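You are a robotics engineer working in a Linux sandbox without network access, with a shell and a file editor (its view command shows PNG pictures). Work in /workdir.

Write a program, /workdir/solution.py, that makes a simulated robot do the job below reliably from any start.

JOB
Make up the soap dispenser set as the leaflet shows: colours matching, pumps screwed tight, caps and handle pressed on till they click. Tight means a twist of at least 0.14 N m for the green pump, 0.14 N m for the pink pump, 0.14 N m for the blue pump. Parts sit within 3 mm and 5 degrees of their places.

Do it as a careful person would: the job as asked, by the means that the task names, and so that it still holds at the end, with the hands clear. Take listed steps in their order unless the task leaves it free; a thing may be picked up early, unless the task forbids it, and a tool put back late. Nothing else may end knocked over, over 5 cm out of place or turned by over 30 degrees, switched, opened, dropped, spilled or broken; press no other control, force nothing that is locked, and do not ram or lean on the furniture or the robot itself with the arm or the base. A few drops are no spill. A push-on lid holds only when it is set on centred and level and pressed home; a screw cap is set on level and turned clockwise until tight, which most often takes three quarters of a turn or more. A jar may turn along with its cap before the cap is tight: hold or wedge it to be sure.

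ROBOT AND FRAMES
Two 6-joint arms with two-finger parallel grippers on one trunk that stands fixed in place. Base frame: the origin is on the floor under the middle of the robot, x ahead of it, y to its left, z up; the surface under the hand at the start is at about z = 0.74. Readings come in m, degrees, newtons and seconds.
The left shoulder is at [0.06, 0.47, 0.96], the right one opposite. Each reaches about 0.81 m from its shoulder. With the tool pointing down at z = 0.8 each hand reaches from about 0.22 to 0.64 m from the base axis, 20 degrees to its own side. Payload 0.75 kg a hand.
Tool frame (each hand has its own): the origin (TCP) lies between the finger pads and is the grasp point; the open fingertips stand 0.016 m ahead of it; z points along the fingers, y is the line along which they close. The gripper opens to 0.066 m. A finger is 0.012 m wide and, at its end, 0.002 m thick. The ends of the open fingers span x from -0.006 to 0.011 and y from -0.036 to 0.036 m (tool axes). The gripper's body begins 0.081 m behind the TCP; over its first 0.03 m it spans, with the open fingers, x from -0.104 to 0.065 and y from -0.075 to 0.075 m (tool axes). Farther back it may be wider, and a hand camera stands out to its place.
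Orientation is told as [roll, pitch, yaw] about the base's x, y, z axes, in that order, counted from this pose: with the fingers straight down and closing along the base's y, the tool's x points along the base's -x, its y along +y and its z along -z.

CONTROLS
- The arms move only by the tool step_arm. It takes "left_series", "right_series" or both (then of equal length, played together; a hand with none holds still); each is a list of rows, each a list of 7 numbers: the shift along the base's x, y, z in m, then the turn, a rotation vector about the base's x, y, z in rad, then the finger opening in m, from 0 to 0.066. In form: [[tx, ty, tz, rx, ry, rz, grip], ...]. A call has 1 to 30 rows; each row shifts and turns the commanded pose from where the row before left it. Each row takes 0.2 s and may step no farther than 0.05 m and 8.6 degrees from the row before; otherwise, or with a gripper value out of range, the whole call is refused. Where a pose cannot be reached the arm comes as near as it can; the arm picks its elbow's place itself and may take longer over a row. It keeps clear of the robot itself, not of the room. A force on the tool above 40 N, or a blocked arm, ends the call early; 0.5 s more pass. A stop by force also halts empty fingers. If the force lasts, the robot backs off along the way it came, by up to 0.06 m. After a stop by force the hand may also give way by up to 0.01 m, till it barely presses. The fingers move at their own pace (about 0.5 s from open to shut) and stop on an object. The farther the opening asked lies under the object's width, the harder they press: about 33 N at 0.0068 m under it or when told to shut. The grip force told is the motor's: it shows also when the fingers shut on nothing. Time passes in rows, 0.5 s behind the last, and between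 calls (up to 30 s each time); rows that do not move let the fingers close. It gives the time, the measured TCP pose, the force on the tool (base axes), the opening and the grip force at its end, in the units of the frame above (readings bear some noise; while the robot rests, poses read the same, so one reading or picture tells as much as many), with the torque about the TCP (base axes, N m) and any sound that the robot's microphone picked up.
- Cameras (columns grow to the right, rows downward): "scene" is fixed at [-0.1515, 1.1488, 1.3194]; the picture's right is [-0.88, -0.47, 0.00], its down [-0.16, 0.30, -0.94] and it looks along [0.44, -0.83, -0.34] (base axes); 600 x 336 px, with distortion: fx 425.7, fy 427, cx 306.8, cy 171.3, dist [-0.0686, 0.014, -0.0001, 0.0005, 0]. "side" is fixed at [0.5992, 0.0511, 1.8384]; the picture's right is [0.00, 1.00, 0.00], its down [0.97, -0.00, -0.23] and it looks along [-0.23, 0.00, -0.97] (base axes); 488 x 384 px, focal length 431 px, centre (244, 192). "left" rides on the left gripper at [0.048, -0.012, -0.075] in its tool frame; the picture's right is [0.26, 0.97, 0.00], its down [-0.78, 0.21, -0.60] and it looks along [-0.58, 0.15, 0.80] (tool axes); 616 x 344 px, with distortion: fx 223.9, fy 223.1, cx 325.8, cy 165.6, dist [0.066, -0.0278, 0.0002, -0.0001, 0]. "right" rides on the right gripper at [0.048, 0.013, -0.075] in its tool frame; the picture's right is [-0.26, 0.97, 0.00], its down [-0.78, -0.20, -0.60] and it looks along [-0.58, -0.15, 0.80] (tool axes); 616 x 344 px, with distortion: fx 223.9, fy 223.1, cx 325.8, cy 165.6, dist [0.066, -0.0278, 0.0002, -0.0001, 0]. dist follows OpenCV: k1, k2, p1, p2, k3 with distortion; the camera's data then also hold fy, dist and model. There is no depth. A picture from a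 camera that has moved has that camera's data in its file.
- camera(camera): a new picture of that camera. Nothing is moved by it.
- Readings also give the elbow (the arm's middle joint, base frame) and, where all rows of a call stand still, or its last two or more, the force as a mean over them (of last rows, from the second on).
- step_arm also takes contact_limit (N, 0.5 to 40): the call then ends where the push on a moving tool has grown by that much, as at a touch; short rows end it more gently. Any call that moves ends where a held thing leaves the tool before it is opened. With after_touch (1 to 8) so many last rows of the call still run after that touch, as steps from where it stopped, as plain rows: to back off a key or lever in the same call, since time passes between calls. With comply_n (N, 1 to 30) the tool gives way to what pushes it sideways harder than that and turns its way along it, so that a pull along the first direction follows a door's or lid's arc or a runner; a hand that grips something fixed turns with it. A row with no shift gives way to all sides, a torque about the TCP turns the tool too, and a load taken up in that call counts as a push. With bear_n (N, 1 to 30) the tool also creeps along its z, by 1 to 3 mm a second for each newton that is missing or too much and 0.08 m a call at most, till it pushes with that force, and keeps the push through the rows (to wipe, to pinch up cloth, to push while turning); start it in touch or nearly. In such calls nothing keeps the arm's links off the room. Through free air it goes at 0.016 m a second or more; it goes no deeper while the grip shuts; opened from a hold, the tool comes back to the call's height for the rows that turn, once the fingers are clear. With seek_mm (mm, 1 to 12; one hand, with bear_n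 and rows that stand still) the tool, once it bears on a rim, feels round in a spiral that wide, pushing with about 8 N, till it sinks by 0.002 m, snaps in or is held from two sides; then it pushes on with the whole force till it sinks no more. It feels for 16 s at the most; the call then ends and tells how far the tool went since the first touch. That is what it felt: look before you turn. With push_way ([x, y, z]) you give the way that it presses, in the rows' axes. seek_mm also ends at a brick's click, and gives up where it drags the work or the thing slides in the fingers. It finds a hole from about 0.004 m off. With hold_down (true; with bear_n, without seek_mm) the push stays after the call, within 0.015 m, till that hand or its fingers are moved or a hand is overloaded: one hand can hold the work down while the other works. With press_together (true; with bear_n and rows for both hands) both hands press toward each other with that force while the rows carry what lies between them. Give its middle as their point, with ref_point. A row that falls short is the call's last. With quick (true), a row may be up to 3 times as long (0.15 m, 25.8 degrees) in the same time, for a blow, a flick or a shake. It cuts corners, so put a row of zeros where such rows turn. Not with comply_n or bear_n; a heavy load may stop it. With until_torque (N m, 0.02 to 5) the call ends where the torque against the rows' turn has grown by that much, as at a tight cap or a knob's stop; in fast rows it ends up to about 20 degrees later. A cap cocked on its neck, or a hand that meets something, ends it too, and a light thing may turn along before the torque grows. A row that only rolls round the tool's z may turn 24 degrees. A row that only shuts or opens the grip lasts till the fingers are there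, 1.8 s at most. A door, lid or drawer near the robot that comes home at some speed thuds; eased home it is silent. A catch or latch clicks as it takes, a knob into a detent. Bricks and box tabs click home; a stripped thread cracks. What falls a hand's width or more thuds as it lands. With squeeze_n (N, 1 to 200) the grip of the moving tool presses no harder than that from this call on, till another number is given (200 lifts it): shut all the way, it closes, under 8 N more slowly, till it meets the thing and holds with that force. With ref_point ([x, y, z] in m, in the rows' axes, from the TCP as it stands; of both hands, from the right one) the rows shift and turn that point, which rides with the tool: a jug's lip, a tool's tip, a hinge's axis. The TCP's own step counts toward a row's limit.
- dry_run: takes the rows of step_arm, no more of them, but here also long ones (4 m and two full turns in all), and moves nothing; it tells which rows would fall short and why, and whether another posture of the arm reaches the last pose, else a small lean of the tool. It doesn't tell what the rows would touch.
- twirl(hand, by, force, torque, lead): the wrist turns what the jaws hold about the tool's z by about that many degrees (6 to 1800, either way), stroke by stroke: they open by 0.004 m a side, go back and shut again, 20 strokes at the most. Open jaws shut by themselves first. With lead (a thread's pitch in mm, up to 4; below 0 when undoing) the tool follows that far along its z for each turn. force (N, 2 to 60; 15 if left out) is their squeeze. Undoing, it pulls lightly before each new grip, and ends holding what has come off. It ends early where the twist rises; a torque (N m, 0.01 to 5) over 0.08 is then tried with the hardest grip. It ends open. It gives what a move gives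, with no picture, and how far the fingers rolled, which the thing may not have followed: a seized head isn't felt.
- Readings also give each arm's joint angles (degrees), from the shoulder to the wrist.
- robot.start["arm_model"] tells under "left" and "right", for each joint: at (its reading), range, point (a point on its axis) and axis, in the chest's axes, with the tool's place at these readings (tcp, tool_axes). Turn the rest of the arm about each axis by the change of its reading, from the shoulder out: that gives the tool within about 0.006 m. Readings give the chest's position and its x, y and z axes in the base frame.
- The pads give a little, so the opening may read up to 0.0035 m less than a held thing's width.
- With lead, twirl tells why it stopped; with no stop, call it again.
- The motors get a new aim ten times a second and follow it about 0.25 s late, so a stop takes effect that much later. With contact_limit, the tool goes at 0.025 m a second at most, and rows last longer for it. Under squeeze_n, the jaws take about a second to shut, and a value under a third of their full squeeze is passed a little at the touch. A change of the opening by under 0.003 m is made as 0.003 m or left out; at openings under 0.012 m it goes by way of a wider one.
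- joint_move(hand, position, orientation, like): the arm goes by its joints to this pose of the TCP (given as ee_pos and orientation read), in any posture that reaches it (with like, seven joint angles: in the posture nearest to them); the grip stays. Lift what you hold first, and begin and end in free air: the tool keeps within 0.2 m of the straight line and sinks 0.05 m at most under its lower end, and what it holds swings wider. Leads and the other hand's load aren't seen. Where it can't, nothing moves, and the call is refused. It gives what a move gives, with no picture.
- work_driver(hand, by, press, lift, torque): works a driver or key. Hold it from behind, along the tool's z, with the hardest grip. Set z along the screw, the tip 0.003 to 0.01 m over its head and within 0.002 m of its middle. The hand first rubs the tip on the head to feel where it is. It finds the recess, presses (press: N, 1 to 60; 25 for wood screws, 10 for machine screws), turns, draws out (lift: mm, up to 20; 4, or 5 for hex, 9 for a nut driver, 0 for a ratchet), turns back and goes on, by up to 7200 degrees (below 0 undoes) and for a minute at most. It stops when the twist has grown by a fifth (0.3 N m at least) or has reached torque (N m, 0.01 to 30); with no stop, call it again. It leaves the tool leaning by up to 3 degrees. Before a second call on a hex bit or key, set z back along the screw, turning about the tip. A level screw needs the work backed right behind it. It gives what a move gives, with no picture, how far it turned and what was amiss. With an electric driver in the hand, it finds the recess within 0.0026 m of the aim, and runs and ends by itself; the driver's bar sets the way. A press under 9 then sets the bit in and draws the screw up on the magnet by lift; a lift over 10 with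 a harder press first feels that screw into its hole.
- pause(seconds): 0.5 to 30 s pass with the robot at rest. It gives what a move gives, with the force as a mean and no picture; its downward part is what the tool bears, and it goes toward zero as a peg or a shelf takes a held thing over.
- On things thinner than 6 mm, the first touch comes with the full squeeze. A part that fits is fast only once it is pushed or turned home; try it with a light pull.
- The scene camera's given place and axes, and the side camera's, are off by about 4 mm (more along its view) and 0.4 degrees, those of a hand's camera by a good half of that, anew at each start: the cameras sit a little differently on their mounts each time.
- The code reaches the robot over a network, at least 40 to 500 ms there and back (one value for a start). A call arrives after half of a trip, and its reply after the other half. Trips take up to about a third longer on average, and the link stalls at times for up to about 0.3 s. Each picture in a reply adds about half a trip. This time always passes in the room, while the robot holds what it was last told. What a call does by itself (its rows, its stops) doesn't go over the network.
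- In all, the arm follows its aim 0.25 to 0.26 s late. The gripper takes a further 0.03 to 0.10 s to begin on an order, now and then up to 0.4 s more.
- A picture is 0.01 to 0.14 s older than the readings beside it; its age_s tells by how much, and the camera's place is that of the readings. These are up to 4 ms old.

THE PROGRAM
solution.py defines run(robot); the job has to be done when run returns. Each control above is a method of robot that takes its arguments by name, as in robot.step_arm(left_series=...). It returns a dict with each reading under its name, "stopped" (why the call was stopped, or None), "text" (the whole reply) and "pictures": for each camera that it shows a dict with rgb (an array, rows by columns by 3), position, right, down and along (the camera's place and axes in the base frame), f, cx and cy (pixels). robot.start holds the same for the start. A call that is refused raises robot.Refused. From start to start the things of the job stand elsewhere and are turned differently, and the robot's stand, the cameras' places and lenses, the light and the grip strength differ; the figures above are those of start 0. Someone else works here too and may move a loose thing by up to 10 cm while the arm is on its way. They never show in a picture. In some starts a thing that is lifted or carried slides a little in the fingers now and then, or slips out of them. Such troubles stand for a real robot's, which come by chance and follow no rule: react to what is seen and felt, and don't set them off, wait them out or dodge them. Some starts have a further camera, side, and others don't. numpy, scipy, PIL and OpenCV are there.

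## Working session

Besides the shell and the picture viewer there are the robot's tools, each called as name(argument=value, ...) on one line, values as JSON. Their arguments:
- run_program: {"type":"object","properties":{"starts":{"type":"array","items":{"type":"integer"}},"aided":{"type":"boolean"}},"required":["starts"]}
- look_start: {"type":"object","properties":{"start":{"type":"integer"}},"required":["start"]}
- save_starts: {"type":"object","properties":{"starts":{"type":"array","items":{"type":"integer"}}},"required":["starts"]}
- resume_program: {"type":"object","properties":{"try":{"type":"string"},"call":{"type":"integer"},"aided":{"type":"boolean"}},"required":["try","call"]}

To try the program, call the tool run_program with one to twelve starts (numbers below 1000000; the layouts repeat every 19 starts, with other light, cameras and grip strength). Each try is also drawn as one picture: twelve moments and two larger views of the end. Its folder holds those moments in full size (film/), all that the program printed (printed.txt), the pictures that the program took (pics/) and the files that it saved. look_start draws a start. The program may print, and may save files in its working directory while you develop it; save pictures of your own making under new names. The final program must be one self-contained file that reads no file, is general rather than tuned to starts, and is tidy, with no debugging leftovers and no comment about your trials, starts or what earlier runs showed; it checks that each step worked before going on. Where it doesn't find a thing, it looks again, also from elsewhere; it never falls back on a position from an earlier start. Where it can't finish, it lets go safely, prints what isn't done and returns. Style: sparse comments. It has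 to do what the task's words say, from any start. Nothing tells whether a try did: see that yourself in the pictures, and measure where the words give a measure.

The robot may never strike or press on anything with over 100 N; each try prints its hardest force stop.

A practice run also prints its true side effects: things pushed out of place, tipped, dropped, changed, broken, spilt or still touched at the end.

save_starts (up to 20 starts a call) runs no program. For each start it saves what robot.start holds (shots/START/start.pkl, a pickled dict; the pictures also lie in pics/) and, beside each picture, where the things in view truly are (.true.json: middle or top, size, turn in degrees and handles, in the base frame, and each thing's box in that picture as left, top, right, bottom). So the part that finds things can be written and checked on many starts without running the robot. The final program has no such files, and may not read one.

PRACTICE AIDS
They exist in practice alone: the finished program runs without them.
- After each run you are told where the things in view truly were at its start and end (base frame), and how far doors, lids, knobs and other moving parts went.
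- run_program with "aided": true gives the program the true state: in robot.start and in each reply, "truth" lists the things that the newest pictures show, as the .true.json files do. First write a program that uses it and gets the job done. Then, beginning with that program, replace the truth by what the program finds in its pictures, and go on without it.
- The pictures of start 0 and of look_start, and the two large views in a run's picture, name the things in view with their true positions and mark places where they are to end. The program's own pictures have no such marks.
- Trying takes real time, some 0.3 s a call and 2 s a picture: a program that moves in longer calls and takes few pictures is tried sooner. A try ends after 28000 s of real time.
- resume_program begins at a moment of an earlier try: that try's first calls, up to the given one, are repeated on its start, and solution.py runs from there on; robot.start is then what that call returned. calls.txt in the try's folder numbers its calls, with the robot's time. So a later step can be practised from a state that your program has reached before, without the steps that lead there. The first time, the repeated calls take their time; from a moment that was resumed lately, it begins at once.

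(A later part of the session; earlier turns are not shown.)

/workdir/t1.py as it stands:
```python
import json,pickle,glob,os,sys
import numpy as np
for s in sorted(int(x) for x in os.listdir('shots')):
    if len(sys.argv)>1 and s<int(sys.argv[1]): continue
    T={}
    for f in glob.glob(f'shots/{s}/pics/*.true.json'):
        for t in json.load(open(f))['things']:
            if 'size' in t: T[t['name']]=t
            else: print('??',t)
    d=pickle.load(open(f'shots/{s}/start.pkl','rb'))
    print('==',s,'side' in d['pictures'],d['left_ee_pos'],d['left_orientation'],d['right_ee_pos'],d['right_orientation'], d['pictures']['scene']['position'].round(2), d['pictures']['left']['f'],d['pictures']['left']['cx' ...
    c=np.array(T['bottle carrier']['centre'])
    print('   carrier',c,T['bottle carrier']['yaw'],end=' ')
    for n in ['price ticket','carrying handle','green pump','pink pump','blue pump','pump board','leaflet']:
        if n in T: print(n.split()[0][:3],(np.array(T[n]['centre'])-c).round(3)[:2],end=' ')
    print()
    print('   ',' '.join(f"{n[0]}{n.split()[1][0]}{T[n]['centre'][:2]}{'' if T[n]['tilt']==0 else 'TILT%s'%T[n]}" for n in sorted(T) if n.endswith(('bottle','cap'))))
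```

```bash
cd /workdir; for c in side scene left right; do python3 -c "
import json
for t in json.load(open('shots/5/pics/000_$c.true.json'))['things']: print('$c',str(t)[:200])
"; done | head -30; sed -i "s/else: print('??',t)/else: pass/; s/    c=np.array(T/    if 'bottle carrier' not in T: continue\n    c=np.array(T/" t1.py; python3 t1.py 5 | cut -c1-330
```

```text
side {'name': 'green bottle', 'centre': [0.464, -0.209, 0.802], 'size': [0.05, 0.05, 0.106], 'yaw': 63.0, 'tilt': 0, 'foot_top_z': [0.749, 0.855], 'box': [208, 127, 230, 162]}
side {'name': 'pink bottle', 'centre': [0.513, 0.188, 0.802], 'size': [0.05, 0.05, 0.106], 'yaw': -78.0, 'tilt': 0, 'foot_top_z': [0.749, 0.855], 'box': [68, 237, 101, 268]}
side {'name': 'blue bottle', 'centre': [0.404, 0.185, 0.802], 'size': [0.05, 0.05, 0.106], 'yaw': -7.0, 'tilt': 0, 'foot_top_z': [0.749, 0.855], 'box': [104, 269, 135, 298]}
side {'name': 'price ticket', 'centre': [0.46, -0.1, 0.77], 'size': [0.07, 0.003, 0.042], 'yaw': -90.0, 'tilt': 0, 'foot_top_z': [0.749, 0.791], 'box': [179, 168, 201, 195]}
side {'name': 'green pump', 'centre': [0.42, -0.32, 0.823], 'size': [0.041, 0.041, 0.127], 'yaw': -90.0, 'tilt': 0, 'foot_top_z': [0.76, 0.887], 'box': [254, 102, 272, 124]}
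side {'name': 'green cap', 'centre': [0.391, -0.104, 0.767], 'size': [0.036, 0.036, 0.037], 'yaw': 1.0, 'tilt': 0, 'foot_top_z': [0.749, 0.786], 'box': [205, 189, 221, 208]}
side {'name': 'pink pump', 'centre': [0.42, -0.395, 0.823], 'size': [0.041, 0.041, 0.127], 'yaw': -90.0, 'tilt': 0, 'foot_top_z': [0.76, 0.887], 'box': [274, 81, 292, 103]}
side {'name': 'pink cap', 'centre': [0.296, -0.266, 0.767], 'size': [0.036, 0.036, 0.037], 'yaw': -174.0, 'tilt': 0, 'foot_top_z': [0.749, 0.786], 'box': [279, 165, 295, 185]}
side {'name': 'blue pump', 'centre': [0.42, -0.47, 0.823], 'size': [0.041, 0.041, 0.127], 'yaw': -90.0, 'tilt': 0, 'foot_top_z': [0.76, 0.887], 'box': [294, 61, 311, 83]}
side {'name': 'blue cap', 'centre': [0.274, -0.529, 0.767], 'size': [0.036, 0.036, 0.037], 'yaw': -166.0, 'tilt': 0, 'foot_top_z': [0.749, 0.786], 'box': [350, 99, 367, 118]}
side {'name': 'carrying handle', 'centre': [0.455, 0.15, 0.843], 'size': [0.204, 0.018, 0.189], 'yaw': -90.0, 'tilt': 0, 'foot_top_z': [0.749, 0.938], 'box': [63, 206, 148, 292]}
side {'name': 'orange lead', 'centre': [0.49, 0.524, 0.743], 'corners': [[0.445, 0.569, 0.742], [0.445, 0.479, 0.742], [0.574, 0.496, 0.747], [0.574, 0.552, 0.747]], 'top_z': 0.747, 'box': [0, 354, 15, 384
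side {'name': 'blue lead', 'centre': [0.49, 0.692, 0.743], 'corners': [[0.447, 0.741, 0.742], [0.441, 0.649, 0.742], [0.574, 0.664, 0.747], [0.574, 0.72, 0.747]], 'top_z': 0.747}
side {'name': 'orange plug', 'centre': [0.596, 0.552, 0.747], 'size': [0.016, 0.014, 0.049], 'yaw': -90.0, 'tilt': 90, 'foot_top_z': [0.74, 0.754]}
side {'name': 'blue plug', 'centre': [0.596, 0.664, 0.747], 'size': [0.016, 0.014, 0.049], 'yaw': -90.0, 'tilt': 90, 'foot_top_z': [0.74, 0.754]}
side {'name': 'orange plug', 'centre': [0.596, 0.496, 0.747], 'size': [0.016, 0.014, 0.049], 'yaw': -90.0, 'tilt': 90, 'foot_top_z': [0.74, 0.754]}
scene {'name': 'green bottle', 'centre': [0.464, -0.209, 0.802], 'size': [0.05, 0.05, 0.106], 'yaw': 63.0, 'tilt': 0, 'foot_top_z': [0.749, 0.855], 'box': [342, 165, 356, 183]}
scene {'name': 'pink bottle', 'centre': [0.513, 0.188, 0.802], 'size': [0.05, 0.05, 0.106], 'yaw': -78.0, 'tilt': 0, 'foot_top_z': [0.749, 0.855], 'box': [302, 134, 315, 164]}
scene {'name': 'blue bottle', 'centre': [0.404, 0.185, 0.802], 'size': [0.05, 0.05, 0.106], 'yaw': -7.0, 'tilt': 0, 'foot_top_z': [0.749, 0.855], 'box': [276, 138, 290, 168]}
scene {'name': 'price ticket', 'centre': [0.46, -0.1, 0.77], 'size': [0.07, 0.003, 0.042], 'yaw': -90.0, 'tilt': 0, 'foot_top_z': [0.749, 0.791], 'box': [326, 173, 338, 192]}
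scene {'name': 'green pump', 'centre': [0.42, -0.32, 0.823], 'size': [0.041, 0.041, 0.127], 'yaw': -90.0, 'tilt': 0, 'foot_top_z': [0.76, 0.887], 'box': [350, 168, 365, 212]}
scene {'name': 'green cap', 'centre': [0.391, -0.104, 0.767], 'size': [0.036, 0.036, 0.037], 'yaw': 1.0, 'tilt': 0, 'foot_top_z': [0.749, 0.786], 'box': [308, 179, 319, 194]}
scene {'name': 'pink pump', 'centre': [0.42, -0.395, 0.823], 'size': [0.041, 0.041, 0.127], 'yaw': -90.0, 'tilt': 0, 'foot_top_z': [0.76, 0.887], 'box': [365, 176, 381, 224]}
scene {'name': 'pink cap', 'centre': [0.296, -0.266, 0.767], 'size': [0.036, 0.036, 0.037], 'yaw': -174.0, 'tilt': 0, 'foot_top_z': [0.749, 0.786], 'box': [301, 202, 315, 219]}
scene {'name': 'blue pump', 'centre': [0.42, -0.47, 0.823], 'size': [0.041, 0.041, 0.127], 'yaw': -90.0, 'tilt': 0, 'foot_top_z': [0.76, 0.887], 'box': [381, 186, 399, 210]}
scene {'name': 'blue cap', 'centre': [0.274, -0.529, 0.767], 'size': [0.036, 0.036, 0.037], 'yaw': -166.0, 'tilt': 0, 'foot_top_z': [0.749, 0.786], 'box': [340, 245, 357, 267]}
scene {'name': 'carrying handle', 'centre': [0.455, 0.15, 0.843], 'size': [0.204, 0.018, 0.189], 'yaw': -90.0, 'tilt': 0, 'foot_top_z': [0.749, 0.938], 'box': [288, 115, 311, 164]}
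scene {'name': 'orange lead', 'centre': [0.49, 0.524, 0.743], 'corners': [[0.445, 0.569, 0.742], [0.445, 0.479, 0.742], [0.574, 0.496, 0.747], [0.574, 0.552, 0.747]], 'top_z': 0.747, 'box': [258, 140, 291, 
scene {'name': 'blue lead', 'centre': [0.49, 0.692, 0.743], 'corners': [[0.447, 0.741, 0.742], [0.441, 0.649, 0.742], [0.574, 0.664, 0.747], [0.574, 0.72, 0.747]], 'top_z': 0.747, 'box': [253, 132, 279, 140
scene {'name': 'orange plug', 'centre': [0.596, 0.552, 0.747], 'size': [0.016, 0.014, 0.049], 'yaw': -90.0, 'tilt': 90, 'foot_top_z': [0.74, 0.754], 'box': [287, 137, 297, 141]}
== 5 True [0.3995, 0.5979, 1.0235] [-0.5, 1.4, 0.2] [0.3926, -0.35, 1.1] [-0.3, 1.0, 0.2] [-0.17 -1.24  1.25] 223.9 325.8
== 6 True [0.3471, 0.0665, 1.0362] [1.2, 0.8, -0.3] [0.3394, -0.2444, 1.094] [-0.7, 1.0, 0.2] [0.02 0.77 1.17] 223.9 325.8
   carrier [ 0.404 -0.12   0.766] -90.0 pri [0.156 0.02 ] car [0.151 0.27 ] gre [ 0.116 -0.2  ] pin [ 0.116 -0.275] blu [ 0.116 -0.35 ] pum [0.081 0.   ] 
    bb[0.384, 0.304] bc[0.556, -0.229] gb[0.477, 0.054] gc[0.511, -0.094] pb[0.627, 0.063] pc[0.617, -0.468]
== 7 True [0.3489, 0.6914, 1.0805] [-0.8, 1.4, 0.2] [0.3112, -0.1681, 1.0822] [-0.8, 0.8, 0.2] [-0.29  1.27  1.25] 223.9 325.8
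   carrier [ 0.404 -0.07   0.766] -90.0 pri [0.156 0.02 ] car [0.151 0.27 ] gre [ 0.116 -0.2  ] pin [ 0.116 -0.275] blu [ 0.116 -0.35 ] pum [0.081 0.   ] 
    bb[0.451, 0.375] bc[0.55, -0.185] gb[0.484, 0.196] gc[0.4, -0.472] pb[0.636, 0.252] pc[0.583, -0.368]
== 8 True [0.309, 0.1735, 1.1182] [0.9, 0.8, -0.2] [0.3308, -0.1214, 1.0378] [-0.9, 0.8, 0.4] [ 0.05 -0.81  1.25] 223.9 325.8
   carrier [0.354 0.03  0.766] -90.0 pri [0.156 0.02 ] car [0.151 0.27 ] gre [ 0.116 -0.2  ] pin [ 0.116 -0.275] blu [ 0.116 -0.35 ] pum [0.081 0.   ] 
    bb[0.395, 0.184] bc[0.42, -0.413] gb[0.306, 0.549]TILT{'name': 'green bottle', 'centre': [0.306, 0.549, 0.765], 'size': [0.05, 0.05, 0.106], 'yaw': -175.0, 'tilt': 90, 'foot_top_z': [0.73, 0.8], 'box': [471, 60, 541, 94]} gc[0.532, -0.356] pb[0.552, 0.141] pc[0.363, -0.145]
== 9 True [0.2669, 0.1123, 1.0934] [1.0, 0.7, -0.3] [0.361, -0.2101, 1.0378] [-0.8, 0.9, 0.2] [-0.12  1.14  1.28] 223.9 325.8
   carrier [ 0.404 -0.02   0.766] -90.0 pri [0.156 0.02 ] car [0.151 0.27 ] gre [ 0.116 -0.2  ] pin [ 0.116 -0.275] blu [ 0.116 -0.35 ] pum [0.081 0.   ] 
    bb[0.395, 0.383] bc[0.443, -0.381] gb[0.368, 0.17] gc[0.405, -0.314] pb[0.636, 0.217] pc[0.476, -0.045]
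== 10 True [0.3188, 0.1543, 1.0372] [1.0, 0.8, -0.1] [0.3347, -0.1106, 1.0366] [-1.1, 0.7, 0.3] [0.23 0.92 1.09] 223.9 325.8
   carrier [ 0.304 -0.02   0.766] -90.0 pri [0.156 0.02 ] car [0.151 0.27 ] gre [ 0.116 -0.2  ] pin [ 0.116 -0.275] blu [ 0.116 -0.35 ] pum [0.081 0.   ] lea [ 0.412 -0.093] 
    bb[0.355, 0.378] bc[0.524, -0.231] gb[0.337, 0.257] gc[0.262, -0.191] pb[0.413, 0.068] pc[0.267, -0.39]
== 11 True [0.271, 0.1011, 1.0647] [1.0, 0.7, -0.3] [0.3166, -0.1585, 1.0383] [-0.9, 0.7, 0.2] [ 0.11 -0.87  1.29] 223.9 325.8
   carrier [ 0.304 -0.02   0.766] -90.0 pri [0.156 0.02 ] car [0.151 0.27 ] gre [ 0.116 -0.2  ] pin [ 0.116 -0.275] blu [ 0.116 -0.35 ] pum [0.081 0.   ] lea [ 0.397 -0.072] 
    bb[0.388, 0.268] bc[0.482, -0.282] gb[0.392, 0.088] gc[0.403, -0.083] pb[0.332, 0.403] pc[0.348, -0.464]
== 12 True [0.2697, 0.106, 1.0904] [1.1, 0.6, -0.2] [0.2652, -0.1153, 1.0983] [-1.0, 0.6, 0.2] [0.02 0.76 1.22] 223.9 325.8
   carrier [ 0.404 -0.02   0.766] -90.0 pri [0.156 0.02 ] car [0.151 0.27 ] gre [ 0.116 -0.2  ] pin [ 0.116 -0.275] blu [ 0.116 -0.35 ] pum [0.081 0.   ] 
    bb[0.446, 0.362] bc[0.612, -0.217] gb[0.356, 0.359] gc[0.384, -0.196] pb[0.362, 0.189] pc[0.445, -0.461]
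== 13 True [0.3581, 0.2599, 1.0387] [0.7, 0.9, -0.1] [0.2838, -0.0458, 1.0369] [-1.0, 0.7, 0.4] [0.01 0.9  1.23] 223.9 325.8
   carrier [0.304 0.08  0.766] -90.0 pri [0.156 0.02 ] car [0.151 0.27 ] gre [ 0.116 -0.2  ] pin [ 0.116 -0.275] blu [ 0.116 -0.35 ] pum [0.081 0.   ] lea [ 0.384 -0.067] 
    bb[0.523, 0.333] bc[0.521, -0.25] gb[0.399, 0.299] gc[0.359, -0.293] pb[0.379, 0.489] pc[0.253, -0.343]
== 14 True [0.368, 0.1978, 1.0374] [0.8, 0.9, -0.2] [0.2625, -0.1219, 1.0963] [-1.1, 0.7, 0.3] [ 0.02 -0.78  1.28] 223.9 325.8
   carrier [0.354 0.03  0.766] -90.0 pri [0.156 0.02 ] car [0.151 0.27 ] gre [ 0.116 -0.2  ] pin [ 0.116 -0.275] blu [ 0.116 -0.35 ] pum [0.081 0.   ] 
    bb[0.565, 0.336] bc[0.549, -0.369] gb[0.312, 0.231] gc[0.516, -0.043] pb[0.338, 0.446] pc[0.443, -0.403]
== 15 True [0.3462, 0.0713, 1.037] [1.0, 0.7, -0.3] [0.295, -0.1966, 1.1033] [-0.9, 0.7, 0.2] [0.05 0.75 1.13] 223.9 325.8
   carrier [ 0.304 -0.07   0.766] -90.0 pri [0.156 0.02 ] car [0.151 0.27 ] gre [ 0.116 -0.2  ] pin [ 0.116 -0.275] blu [ 0.116 -0.35 ] pum [0.081 0.   ] 
    bb[0.291, 0.163] bc[0.502, -0.444] gb[0.388, 0.254] gc[0.522, -0.319] pb[0.536, 0.025] pc[0.406, -0.156]
== 16 True [0.2864, 0.0418, 1.0364] [1.1, 0.6, -0.3] [0.3676, -0.1978, 1.0377] [-0.9, 1.0, 0.1] [0.15 0.79 1.32] 223.9 325.8
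   carrier [ 0.304 -0.07   0.766] -90.0 pri [0.156 0.02 ] car [0.151 0.27 ] gre [ 0.116 -0.2  ] pin [ 0.116 -0.275] blu [ 0.116 -0.35 ] pum [0.081 0.   ] lea [ 0.393 -0.013] 
    bb[0.262, 0.321] bc[0.384, -0.165] gb[0.365, 0.125] gc[0.498, -0.421] pb[0.391, 0.289] pc[0.474, -0.32]
== 17 True [0.3171, 0.1578, 1.072] [0.9, 0.8, -0.1] [0.3453, -0.0677, 1.0356] [-1.1, 0.8, 0.3] [0.26 0.9  1.15] 223.9 325.8
   carrier [0.404 0.08  0.766] -90.0 pri [0.156 0.02 ] car [0.151 0.27 ] gre [ 0.116 -0.2  ] pin [ 0.116 -0.275] blu [ 0.116 -0.35 ] pum [0.081 0.   ] 
    bb[0.41, 0.249] bc[0.442, -0.18] gb[0.486, 0.362] gc[0.346, -0.326] pb[0.494, 0.264] pc[0.635, -0.166]
== 18 True [0.3207, 0.1494, 1.0374] [1.0, 0.7, -0.2] [0.33, -0.1252, 1.0373] [-1.0, 0.7, 0.3] [ 0.14 -0.87  1.22] 223.9 325.8
   carrier [0.354 0.03  0.766] -90.0 pri [0.156 0.02 ] car [0.151 0.27 ] gre [ 0.116 -0.2  ] pin [ 0.116 -0.275] blu [ 0.116 -0.35 ] pum [0.081 0.   ] 
    bb[0.332, 0.416] bc[0.433, -0.087] gb[0.569, 0.139] gc[0.416, -0.403] pb[0.343, 0.33] pc[0.543, -0.097]
== 19 True [0.3641, 0.2064, 1.0378] [0.8, 0.9, -0.1] [0.3559, -0.6798, 1.0362] [0.8, 1.3, -0.1] [-0.07  0.79  1.2 ] 223.9 325.8
   carrier [0.354 0.08  0.766] -90.0 pri [0.156 0.02 ] car [0.151 0.27 ] gre [ 0.116 -0.2  ] pin [ 0.116 -0.275] blu [ 0.116 -0.35 ] pum [0.081 0.   ] 
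    bb[0.443, 0.292] bc[0.535, -0.109] gb[0.32, 0.263] gc[0.533, -0.325] pb[0.45, 0.435] pc[0.365, -0.062]Exception ignored on flushing sys.stdout:
BrokenPipeError: [Errno 32] Broken pipe
Exception ignored on flushing sys.stdout:
BrokenPipeError: [Errno 32] Broken pipe
```

look_start(start=7)

```text
time: 0.0
left_ee_pos: [0.3489, 0.6914, 1.0805]
left_orientation: [-0.8, 1.4, 0.2]
left_wrist_force: [0.5, 0.5, 0.7]
left_wrist_torque: [-0.01, 0.0, 0.0]
left_width: 0.0661
left_gripper_force: 0.1
left_joint angles: [-37.4, 2.1, 0.0, 83.6, -0.2, 95.9, -37.2]
left_elbow: [0.1159, 0.5131, 1.2578]
right_ee_pos: [0.3112, -0.1681, 1.0822]
right_orientation: [-0.8, 0.8, 0.2]
right_wrist_force: [0.4, 0.2, 0.8]
right_wrist_torque: [0.0, 0.0, -0.03]
right_width: 0.0661
right_gripper_force: 0.1
right_joint angles: [50.2, 7.5, 0.0, 76.3, 0.1, 97.3, 50.0]
right_elbow: [0.1231, -0.394, 1.2501]
chest position: [-0.0001, -0.0001, 0.96]
chest axes: [[1.0, 0.0, 0.0], [0.0, 1.0, 0.0], [0.0, 0.0, 1.0]]
pictures: runs/002_start7/pics/000_scene.png, runs/002_start7/pics/000_right.png, runs/002_start7/pics/000_left.png, runs/002_start7/pics/000_side.png
```

View /workdir/runs/002_start7/pics/000_side.png

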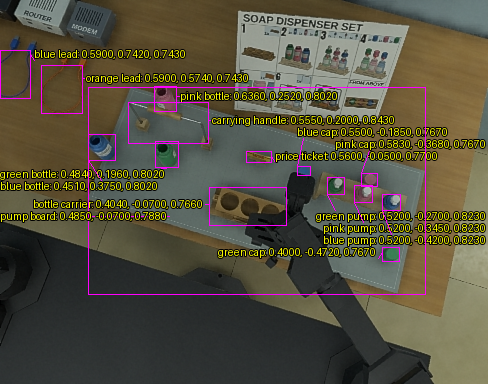

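```bash
cd /workdir; python3 -c "
import cv2,numpy as np
ims=[cv2.imread(f'shots/{s}/pics/000_scene.png') for s in range(20)]
cv2.imwrite('m1.png',np.vstack([np.hstack(ims[i*3:i*3+3]) for i in range(3)]))
"
```

```text
(no output)
```

View /workdir/m1.png

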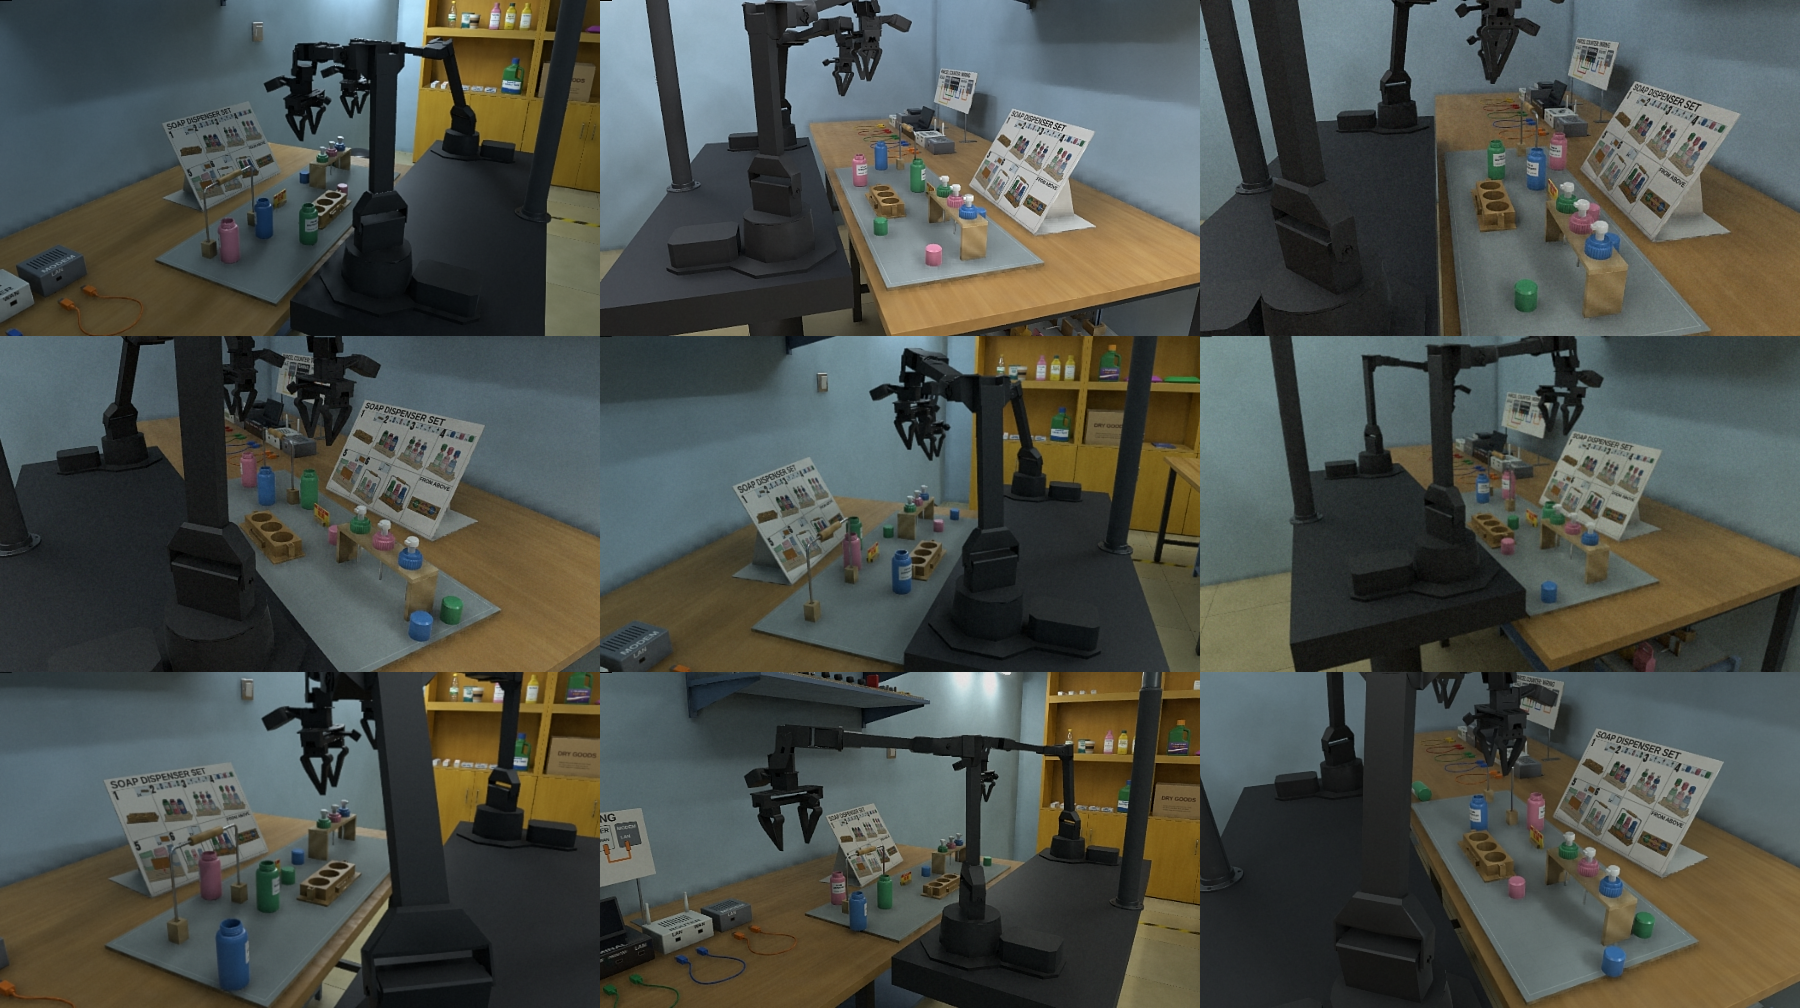

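```bash
cd /workdir; mkdir -p dev; cat > dev/base0.py <<'E'
import numpy as np, cv2, pickle, os, time
from scipy.spatial.transform import Rotation as Rot
R0=np.diag([-1.,1.,-1.])
def ori(r=0,p=0,y=0): return Rot.from_euler('xyz',[r,p,y],degrees=True).as_matrix()@R0
class Rig:
    def __init__(s,robot):
        s.r=robot; s.last=robot.start; s.g={'left':0.066,'right':0.066}; s.n=0
    def pose(s,h): return np.array(s.last[h+'_ee_pos']), ori(*s.last[h+'_orientation'])
    def step(s,h,rows,**k):
        s.last=s.r.step_arm(**{h+'_series':[[float(x) for x in r] for r in rows]},**k); return s.last
    def go(s,h,p,R=None,g=None,v=0.03,**k):
        p0,Ra=s.pose(h)
        if R is None: R=Ra
        if g is not None: s.g[h]=g
        d=np.array(p)-p0; w=Rot.from_matrix(R@Ra.T).as_rotvec()
        n=int(max(1,np.ceil(np.linalg.norm(d)/v),np.ceil(np.degrees(np.linalg.norm(w))/8)))
        row=list(d/n)+list(w/n)+[s.g[h]]
        while n>0:
            s.step(h,[row]*min(n,30),**k); n-=30
        p1,R1=s.pose(h)
        print('go',h,np.round(p,4),'err mm',np.round((p1-p)*1e3,1),'deg',np.round(np.degrees(Rot.from_matrix(R1@R.T).as_rotvec()),1),s.last['stopped'],'F',s.last[h+'_wrist_force'],'t',s.last['time'])
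    def pic(s,c,name=None):
        r=s.r.camera(camera=c); s.n+=1
        pickle.dump((r,s.last),open('%s.pkl'%(name or 'p%03d'%s.n),'wb'))
        return r
E
cat dev/base0.py > solution.py; cat >> solution.py <<'E'
def run(robot):
    print(os.getcwd(), os.listdir('.'))
    print([a for a in dir(robot) if not a.startswith('_')])
    print(robot.start.get('truth'))
    g=Rig(robot)
    g.go('left',[0.33,0.35,1.1],ori())
    print(g.last['text'], g.last.keys(), g.last['pictures'].keys())
    g.step('left',[[0,0,0,0,0,0,0.066]]); print(g.pose('left')[0])
    g.step('left',[[0,0,0,0,0,0,0.066]]); print(g.pose('left')[0])
    g.step('left',[[0,0,0,0,0,0,0.066]]); print(g.pose('left')[0])
    h='right'
    g.go(h,[0.304,-0.02,0.95],ori(0,0,0)); r=g.pic(h); print(r['text'],r.keys())
    g.go(h,[0.34,-0.02,0.86],ori(0,0,0)); g.pic(h)
    g.go(h,[0.45,-0.02,1.0],ori(0,-45,0)); g.pic(h)
    for z,x in((1.02,0.62),(0.92,0.57)):
        for y in ((-0.15,-0.05,0.05,0.15) if z>1 else (0.12,0.05,-0.05,-0.15)):
            g.go(h,[x,y,z],ori(0,-45,0)); g.pic(h)
    g.go(h,[0.45,-0.1,1.0],ori(0,0,0))
    g.go(h,[0.44,-0.29,0.93],ori(0,0,0)); g.pic(h)
    g.go(h,[0.38,-0.29,0.93],ori(0,-45,0)); g.pic(h)
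    g.go(h,[0.43,0.0,0.93],ori(0,0,0))
    g.go(h,[0.43,0.0,0.85],ori(0,-20,0)); g.pic(h)
E
```

```text
(no output)
```

run_program(starts=[2], aided=true)

```text
start 2: the program ran to its end; ended at 39 s after 34 calls; force stops 0; side effects: none; picture: runs/003_start2/film.png
truly, at the start (base frame, m): green bottle middle [0.346, 0.172, 0.802], turned 30.0 degrees; pink bottle middle [0.539, 0.214, 0.802], turned -51.0 degrees; blue bottle middle [0.439, 0.083, 0.802], turned -61.0 degrees; price ticket middle [0.46, 0.0, 0.77], turned -90.0 degrees; green pump middle [0.42, -0.22, 0.823], turned -90.0 degrees; green cap middle [0.31, -0.363, 0.767], turned 85.0 degrees; pink pump middle [0.42, -0.295, 0.823], turned -90.0 degrees; pink cap middle [0.513, -0.121, 0.767], turned -81.0 degrees; blue pump middle [0.42, -0.37, 0.823], turned -90.0 degrees; blue cap middle [0.499, -0.252, 0.767], turned -84.0 degrees; carrying handle middle [0.455, 0.25, 0.843], turned -90.0 degrees; bottle carrier middle [0.304, -0.02, 0.766], turned -90.0 degrees; pump board middle [0.385, -0.02, 0.788], turned -90.0 degrees; leaflet middle [0.704, -0.007, 0.873], turned -90.0 degrees
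truly, at the end (base frame, m): green bottle middle [0.346, 0.172, 0.802], turned 30.0 degrees; pink bottle middle [0.539, 0.214, 0.802], turned -51.0 degrees; blue bottle middle [0.439, 0.083, 0.802], turned -61.0 degrees; price ticket middle [0.46, 0.0, 0.77], turned -90.0 degrees; green pump middle [0.42, -0.22, 0.823], turned -90.0 degrees; green cap middle [0.31, -0.363, 0.767], turned 85.0 degrees; pink pump middle [0.42, -0.295, 0.823], turned -90.0 degrees; pink cap middle [0.513, -0.121, 0.767], turned -81.0 degrees; blue pump middle [0.42, -0.37, 0.823], turned -90.0 degrees; blue cap middle [0.499, -0.252, 0.767], turned -84.0 degrees; carrying handle middle [0.455, 0.25, 0.843], turned -90.0 degrees; pump board middle [0.385, -0.02, 0.788], turned -90.0 degrees; bottle carrier middle [0.304, -0.02, 0.766], turned -90.0 degrees; leaflet middle [0.704, -0.007, 0.873], turned -90.0 degrees
bow: [0.101, -0.4229, 1.2589]
left joints allow a turn about the tool's z of: [190.0, -150.0]
chest position: [-0.0001, 0.0003, 0.96]
chest axes: [[1.0, 0.0, 0.0], [0.0, 1.0, 0.0], [0.0, 0.0, 1.0]] dict_keys(['stopped', 'text', 'time', 'left_ee_pos', 'left_orientation', 'left_wrist_force', 'left_wrist_torque', 'left_width', 'left_gripper_force', 'left_joint angles', 'left_elbow', 'right_ee_pos', 'right_orientation', 'right_wrist_force', 'right_wrist_torque', 'right_width', 'right_gripper_force', 'right_joint angles', 'right_elbow', "left joints allow a turn about the tool's z of", 'chest position', 'chest axes', 'truth', 'pictures']) dict_keys([])
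[0.3332 0.3481 1.1029]
[0.3331 0.3483 1.1027]
[0.3331 0.3483 1.1027]
go right [ 0.304 -0.02   0.95 ] err mm [ 0.9 -6.  -4.4] deg [-0.5  0.2  0. ] None F [-3.3, -6.6, -1.6] t 7.7
taken dict_keys(['stopped', 'text', 'taken', 'truth', 'pictures'])
go right [ 0.34 -0.02  0.86] err mm [-5.5  5.7  6.2] deg [ 0.7 -0.6  0. ] None F [0.2, 1.8, 1.9] t 9.7
go right [ 0.45 -0.02  1.  ] err mm [  3.1  -4.  -24.6] deg [-2.3  1.8  0. ] None F [0.0, -0.6, -2.4] t 12.1
go right [ 0.62 -0.15  1.02] err mm [ 0.5  3.8 15.8] deg [ 1.7 -0.7  0.1] None F [-7.0, -5.2, -1.8] t 14.9
go right [ 0.62 -0.05  1.02] err mm [  2.5 -33.3   3.6] deg [ 0.8 -0.3  0.1] None F [-3.7, -2.0, 1.0] t 16.8
go right [0.62 0.05 1.02] err mm [   2.7 -133.1    3.2] deg [ 0.8 -0.3 -0. ] None F [-1.8, -2.9, 1.0] t 18.2
go right [0.62 0.15 1.02] err mm [   2.8 -233.1    3.4] deg [ 0.8 -0.3 -0.1] None F [-1.4, -1.8, 1.2] t 19.6
go right [0.57 0.12 0.92] err mm [  48.3 -195.8   97.5] deg [ 0.4 -0.1  0.4] None F [-1.3, -1.7, 1.5] t 21.0
go right [0.57 0.05 0.92] err mm [  40.  -112.9   86.8] deg [0.3 0.  0.4] None F [-0.7, -1.2, 1.3] t 22.4
go right [ 0.57 -0.05  0.92] err mm [ -0.1  -0.5 -12.8] deg [-0.9  0.4 -0. ] None F [7.7, 8.4, -2.3] t 24.5
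go right [ 0.57 -0.15  0.92] err mm [-1.3  3.4  4.7] deg [0.4 0.1 0.3] None F [5.7, 5.2, -0.7] t 26.5
go right [ 0.45 -0.1   1.  ] err mm [ 3.7 -2.9 13.1] deg [-0.  -1.6 -1.7] None F [-7.6, -7.7, -2.3] t 28.9
go right [ 0.44 -0.29  0.93] err mm [-3.   6.1 -1.9] deg [-0.1  1.1  0. ] None F [5.5, 2.7, -0.8] t 31.1
go right [ 0.38 -0.29  0.93] err mm [ 2.2 -5.4  3.2] deg [-0.2 -0.5  0.8] None F [4.6, 2.1, -0.8] t 33.7
go right [0.43 0.   0.93] err mm [ -1.2 -14.7  -4.1] deg [-0.5 -2.3 -0.7] None F [-2.9, -3.9, 0.9] t 37.1
go right [0.43 0.   0.85] err mm [ -4.   -1.6 -13.8] deg [-1.   1.1  0.8] None F [6.4, 9.5, -1.6] t 38.5
```

```bash
cd /workdir; ls runs/003_start2 runs/003_start2/pics; head -c 1500 runs/003_start2/printed.txt; head -20 runs/003_start2/calls.txt | cut -c1-200; cat > mont.py <<'E'
import sys,cv2,numpy as np
# mont.py out cols scale files...
out,cols,sc=sys.argv[1],int(sys.argv[2]),float(sys.argv[3])
ims=[]
for f in sys.argv[4:]:
    crop=None
    if ':' in f: f,c=f.split(':'); crop=[int(x) for x in c.split(',')]
    im=cv2.imread(f)
    if crop: im=im[crop[1]:crop[3],crop[0]:crop[2]]
    im=cv2.resize(im,None,fx=sc,fy=sc,interpolation=cv2.INTER_CUBIC if sc>1 else cv2.INTER_AREA)
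    cv2.putText(im,f.split('/')[-1][:-4],(3,12),0,0.45,(0,255,255),1)
    ims.append(im)
H=max(i.shape[0] for i in ims);W=max(i.shape[1] for i in ims)
rows=(len(ims)+cols-1)//cols
M=np.zeros((rows*H,cols*W,3),np.uint8)
for k,i in enumerate(ims): M[k//cols*H:k//cols*H+i.shape[0],k%cols*W:k%cols*W+i.shape[1]]=i
cv2.imwrite(out,M)
E
python3 mont.py m1.png 3 1 runs/003_start2/pics/*right.png
```

```text
runs/003_start2:
calls.txt
film
film.png
p001.pkl
p002.pkl
p003.pkl
p004.pkl
p005.pkl
p006.pkl
p007.pkl
p008.pkl
p009.pkl
p010.pkl
p011.pkl
p012.pkl
p013.pkl
p014.pkl
pics
printed.txt
solution.py

runs/003_start2/pics:
000_left.json
000_left.png
000_right.json
000_right.png
000_scene.json
000_scene.png
000_side.json
000_side.png
007_right.json
007_right.png
009_right.json
009_right.png
012_right.json
012_right.png
014_right.json
014_right.png
016_right.json
016_right.png
019_right.json
019_right.png
021_right.json
021_right.png
023_right.json
023_right.png
026_right.json
026_right.png
028_right.json
028_right.png
030_right.json
030_right.png
034_right.json
034_right.png
036_right.json
036_right.png
040_right.json
040_right.png
/workdir/runs/003_start2 ['.link', 'solution.py', 'printed.txt', 'pics']
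['Refused', 'start']
[{'name': 'green bottle', 'centre': [0.346, 0.172, 0.802], 'size': [0.05, 0.05, 0.106], 'yaw': 30.0, 'tilt': 0, 'foot_top_z': [0.749, 0.855]}, {'name': 'pink bottle', 'centre': [0.539, 0.214, 0.802], 'size': [0.05, 0.05, 0.106], 'yaw': -51.0, 'tilt': 0, 'foot_top_z': [0.749, 0.855]}, {'name': 'blue bottle', 'centre': [0.439, 0.083, 0.802], 'size': [0.05, 0.05, 0.106], 'yaw': -61.0, 'tilt': 0, 'foot_top_z': [0.749, 0.855]}, {'name': 'price ticket', 'centre': [0.46, 0.0, 0.77], 'size': [0.07, 0.003, 0.042], 'yaw': -90.0, 'tilt': 0, 'foot_top_z': [0.749, 0.791]}, {'name': 'green pump', 'centre': [0.42, -0.22, 0.823], 'size': [0.041, 0.041, 0.127], 'yaw': -90.0, 'tilt': 0, 'foot_top_z': [0.76, 0.887]}, {'name': 'green cap', 'centre': [0.31, -0.363, 0.767], 'size': [0.036, 0.036, 0.037], 'yaw': 85.0, 'tilt': 0, 'foot_top_z': [0.749, 0.786]}, {'name': 'pink pump', 'centre': [0.42, -0.295, 0.823], 'size': [0.041, 0.041, 0.127], 'yaw': -90.0, 'tilt': 0, 'foot_top_z': [0.76, 0.887]}, {'name': 'pink cap', 'centre': [0.513, -0.121, 0.767], 'size': [0.036, 0.036, 0.037], 'yaw': -81.0, 'tilt': 0, 'foot_top_z': [0.749, 0.786]}, {'name': 'blue pump', 'centre': [0.42, -0.37, 0.823], 'size': [0.041, 0.041, 0.127], 'yaw': -90.0, 'tilt': 0, 'foot_top_z': [0.76, 0.887]}, {'name': 'blue cap', 'centre': [0.499, -0.252, 0.767], 'size': [0.036, 0.036, 0.037], 'yaw': -84.0, 'tilt': 0, 'foot_top_z': [0.749, 01 2.3 s step_arm
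2 3.3 s step_arm
3 4.3 s step_arm
4 5.3 s step_arm
5 7.7 s step_arm
6 7.9 s camera
7 9.7 s step_arm
8 9.9 s camera
9 12.1 s step_arm
10 12.3 s camera
11 14.9 s step_arm
12 15.2 s camera
13 16.8 s step_arm
14 17.1 s camera
15 18.2 s step_arm
16 18.5 s camera
17 19.6 s step_arm
18 19.9 s camera
19 21.0 s step_arm
20 21.3 s camera
```

View /workdir/m1.png

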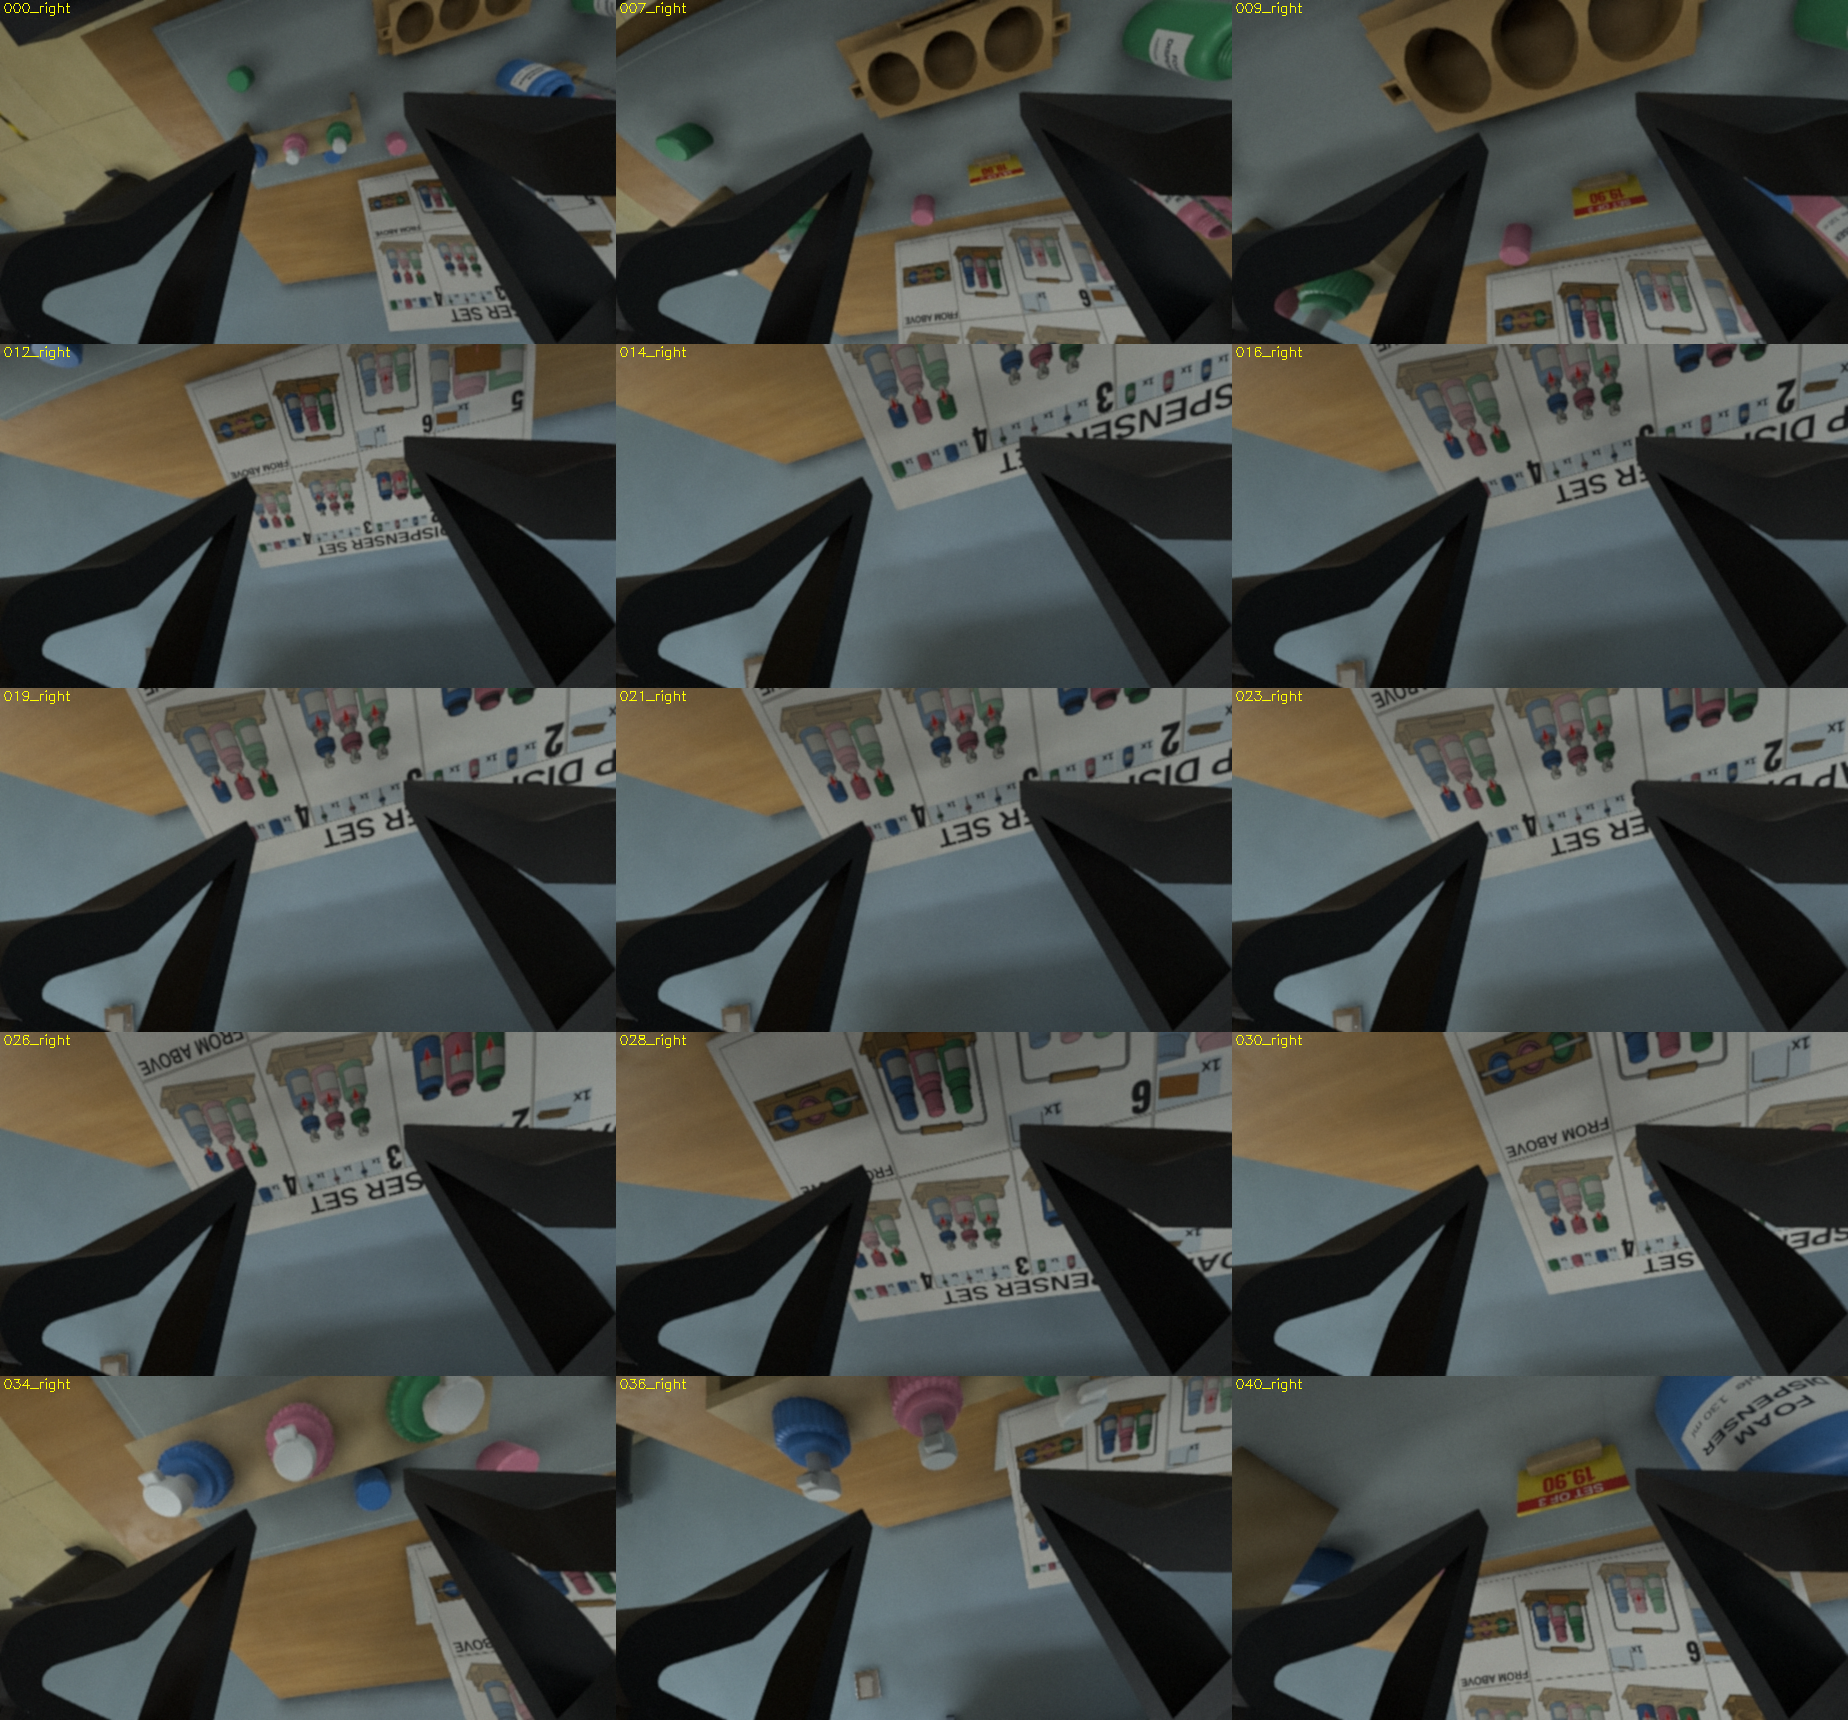

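```bash
cd /workdir; cat > dev/base0.py <<'E'
import numpy as np, cv2, pickle, os, time
from scipy.spatial.transform import Rotation as Rot
R0=np.diag([-1.,1.,-1.])
def ori(r=0,p=0,y=0): return Rot.from_euler('xyz',[r,p,y],degrees=True).as_matrix()@R0
class Rig:
    def __init__(s,robot):
        s.r=robot; s.last=robot.start; s.g={'left':0.066,'right':0.066}; s.n=0
        s.cmd={h:s.pose(h) for h in s.g}
    def pose(s,h): return np.array(s.last[h+'_ee_pos']), ori(*s.last[h+'_orientation'])
    def step(s,h,rows,**k):
        s.last=s.r.step_arm(**{h+'_series':[[float(x) for x in r] for r in rows]},**k)
        extra=[l for l in s.last['text'].split('\n') if not l.startswith(('time','left_','right_','chest','left j','right j'))]
        if extra: print('   !',extra)
        return s.last
    def go(s,h,p,R=None,g=None,v=0.03,**k):
        p0,Ra=s.cmd[h]
        if R is None: R=Ra
        if g is not None: s.g[h]=g
        d=np.array(p)-p0; w=Rot.from_matrix(R@Ra.T).as_rotvec()
        n=int(max(1,np.ceil(np.linalg.norm(d)/v),np.ceil(np.degrees(np.linalg.norm(w))/8)))
        row=list(d/n)+list(w/n)+[s.g[h]]
        while n>0:
            s.step(h,[row]*min(n,30),**k); n-=30
        p1,R1=s.pose(h)
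        s.cmd[h]=(np.array(p,float),R)
        if s.last['stopped']: s.cmd[h]=s.pose(h)
        print('go',h,np.round(p,4),'err',np.round((p1-p)*1e3,1),np.round(np.degrees(Rot.from_matrix(R1@R.T).as_rotvec()),1),s.last['stopped'],'F',s.last[h+'_wrist_force'],'w',s.last[h+'_width'],'t',s.last['time'])
    def pic(s,c,name=None):
        r=s.r.camera(camera=c); s.n+=1
        pickle.dump((r,s.last),open('%s.pkl'%(name or 'p%03d'%s.n),'wb'))
        return r
E
cat dev/base0.py > solution.py; cat >> solution.py <<'E'
def run(robot):
    g=Rig(robot)
    g.go('right',[0.33,-0.3,1.1],ori())
    h='left'
    g.go(h,[0.45,0.15,1.04],ori(0,-30,0))
    for p in ([0.60,0.16,0.87],[0.60,0.08,0.87],[0.64,0.10,0.97],[0.64,0.17,0.97]):
        g.go(h,p,ori(0,-40,0)); g.pic(h)
    g.go(h,[0.43,0.12,1.0],ori())
    g.go(h,[0.46,0.11,0.84],ori(0,-35,0)); g.pic(h)
    g.go(h,[0.34,0.09,0.9],ori()); g.pic(h)
    g.go(h,[0.33,0.18,0.815],ori()); g.pic(h)
    g.go(h,[0.30,0.09,0.815],ori()); g.pic(h)
    g.go(h,[0.29,0.09,0.84],ori(0,-30,0)); g.pic(h)
    g.go(h,[0.30,0.15,0.83],ori(0,-35,-80)); g.pic(h)
    g.go(h,[0.33,0.15,1.04],ori())
    g.go(h,[0.46,0.35,1.0],ori()); g.pic(h)
    g.go(h,[0.40,0.35,1.0],ori(0,-20,0)); g.pic(h)
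    g.go(h,[0.40,0.20,1.0],ori(0,0,0))
    g.go(h,[0.45,0.19,0.83],ori(0,0,20)); g.pic(h)
    g.go(h,[0.40,0.20,1.05],ori(0,0,0))
    g.go(h,[0.33,0.40,1.05],ori(0,0,0))
    h='right'
    g.go(h,[0.45,-0.12,1.04],ori(0,-30,0))
    for p in ([0.60,-0.16,0.87],[0.60,-0.07,0.87],[0.64,-0.11,0.97],[0.64,-0.16,0.97]):
        g.go(h,p,ori(0,-40,0)); g.pic(h)
    g.go(h,[0.33,-0.2,1.0],ori(0,-30,0))
    g.go(h,[0.35,-0.19,0.86],ori(0,-45,0)); g.pic(h)
    g.go(h,[0.39,-0.19,0.92],ori(0,-55,0)); g.pic(h)
E
```

```text
(no output)
```

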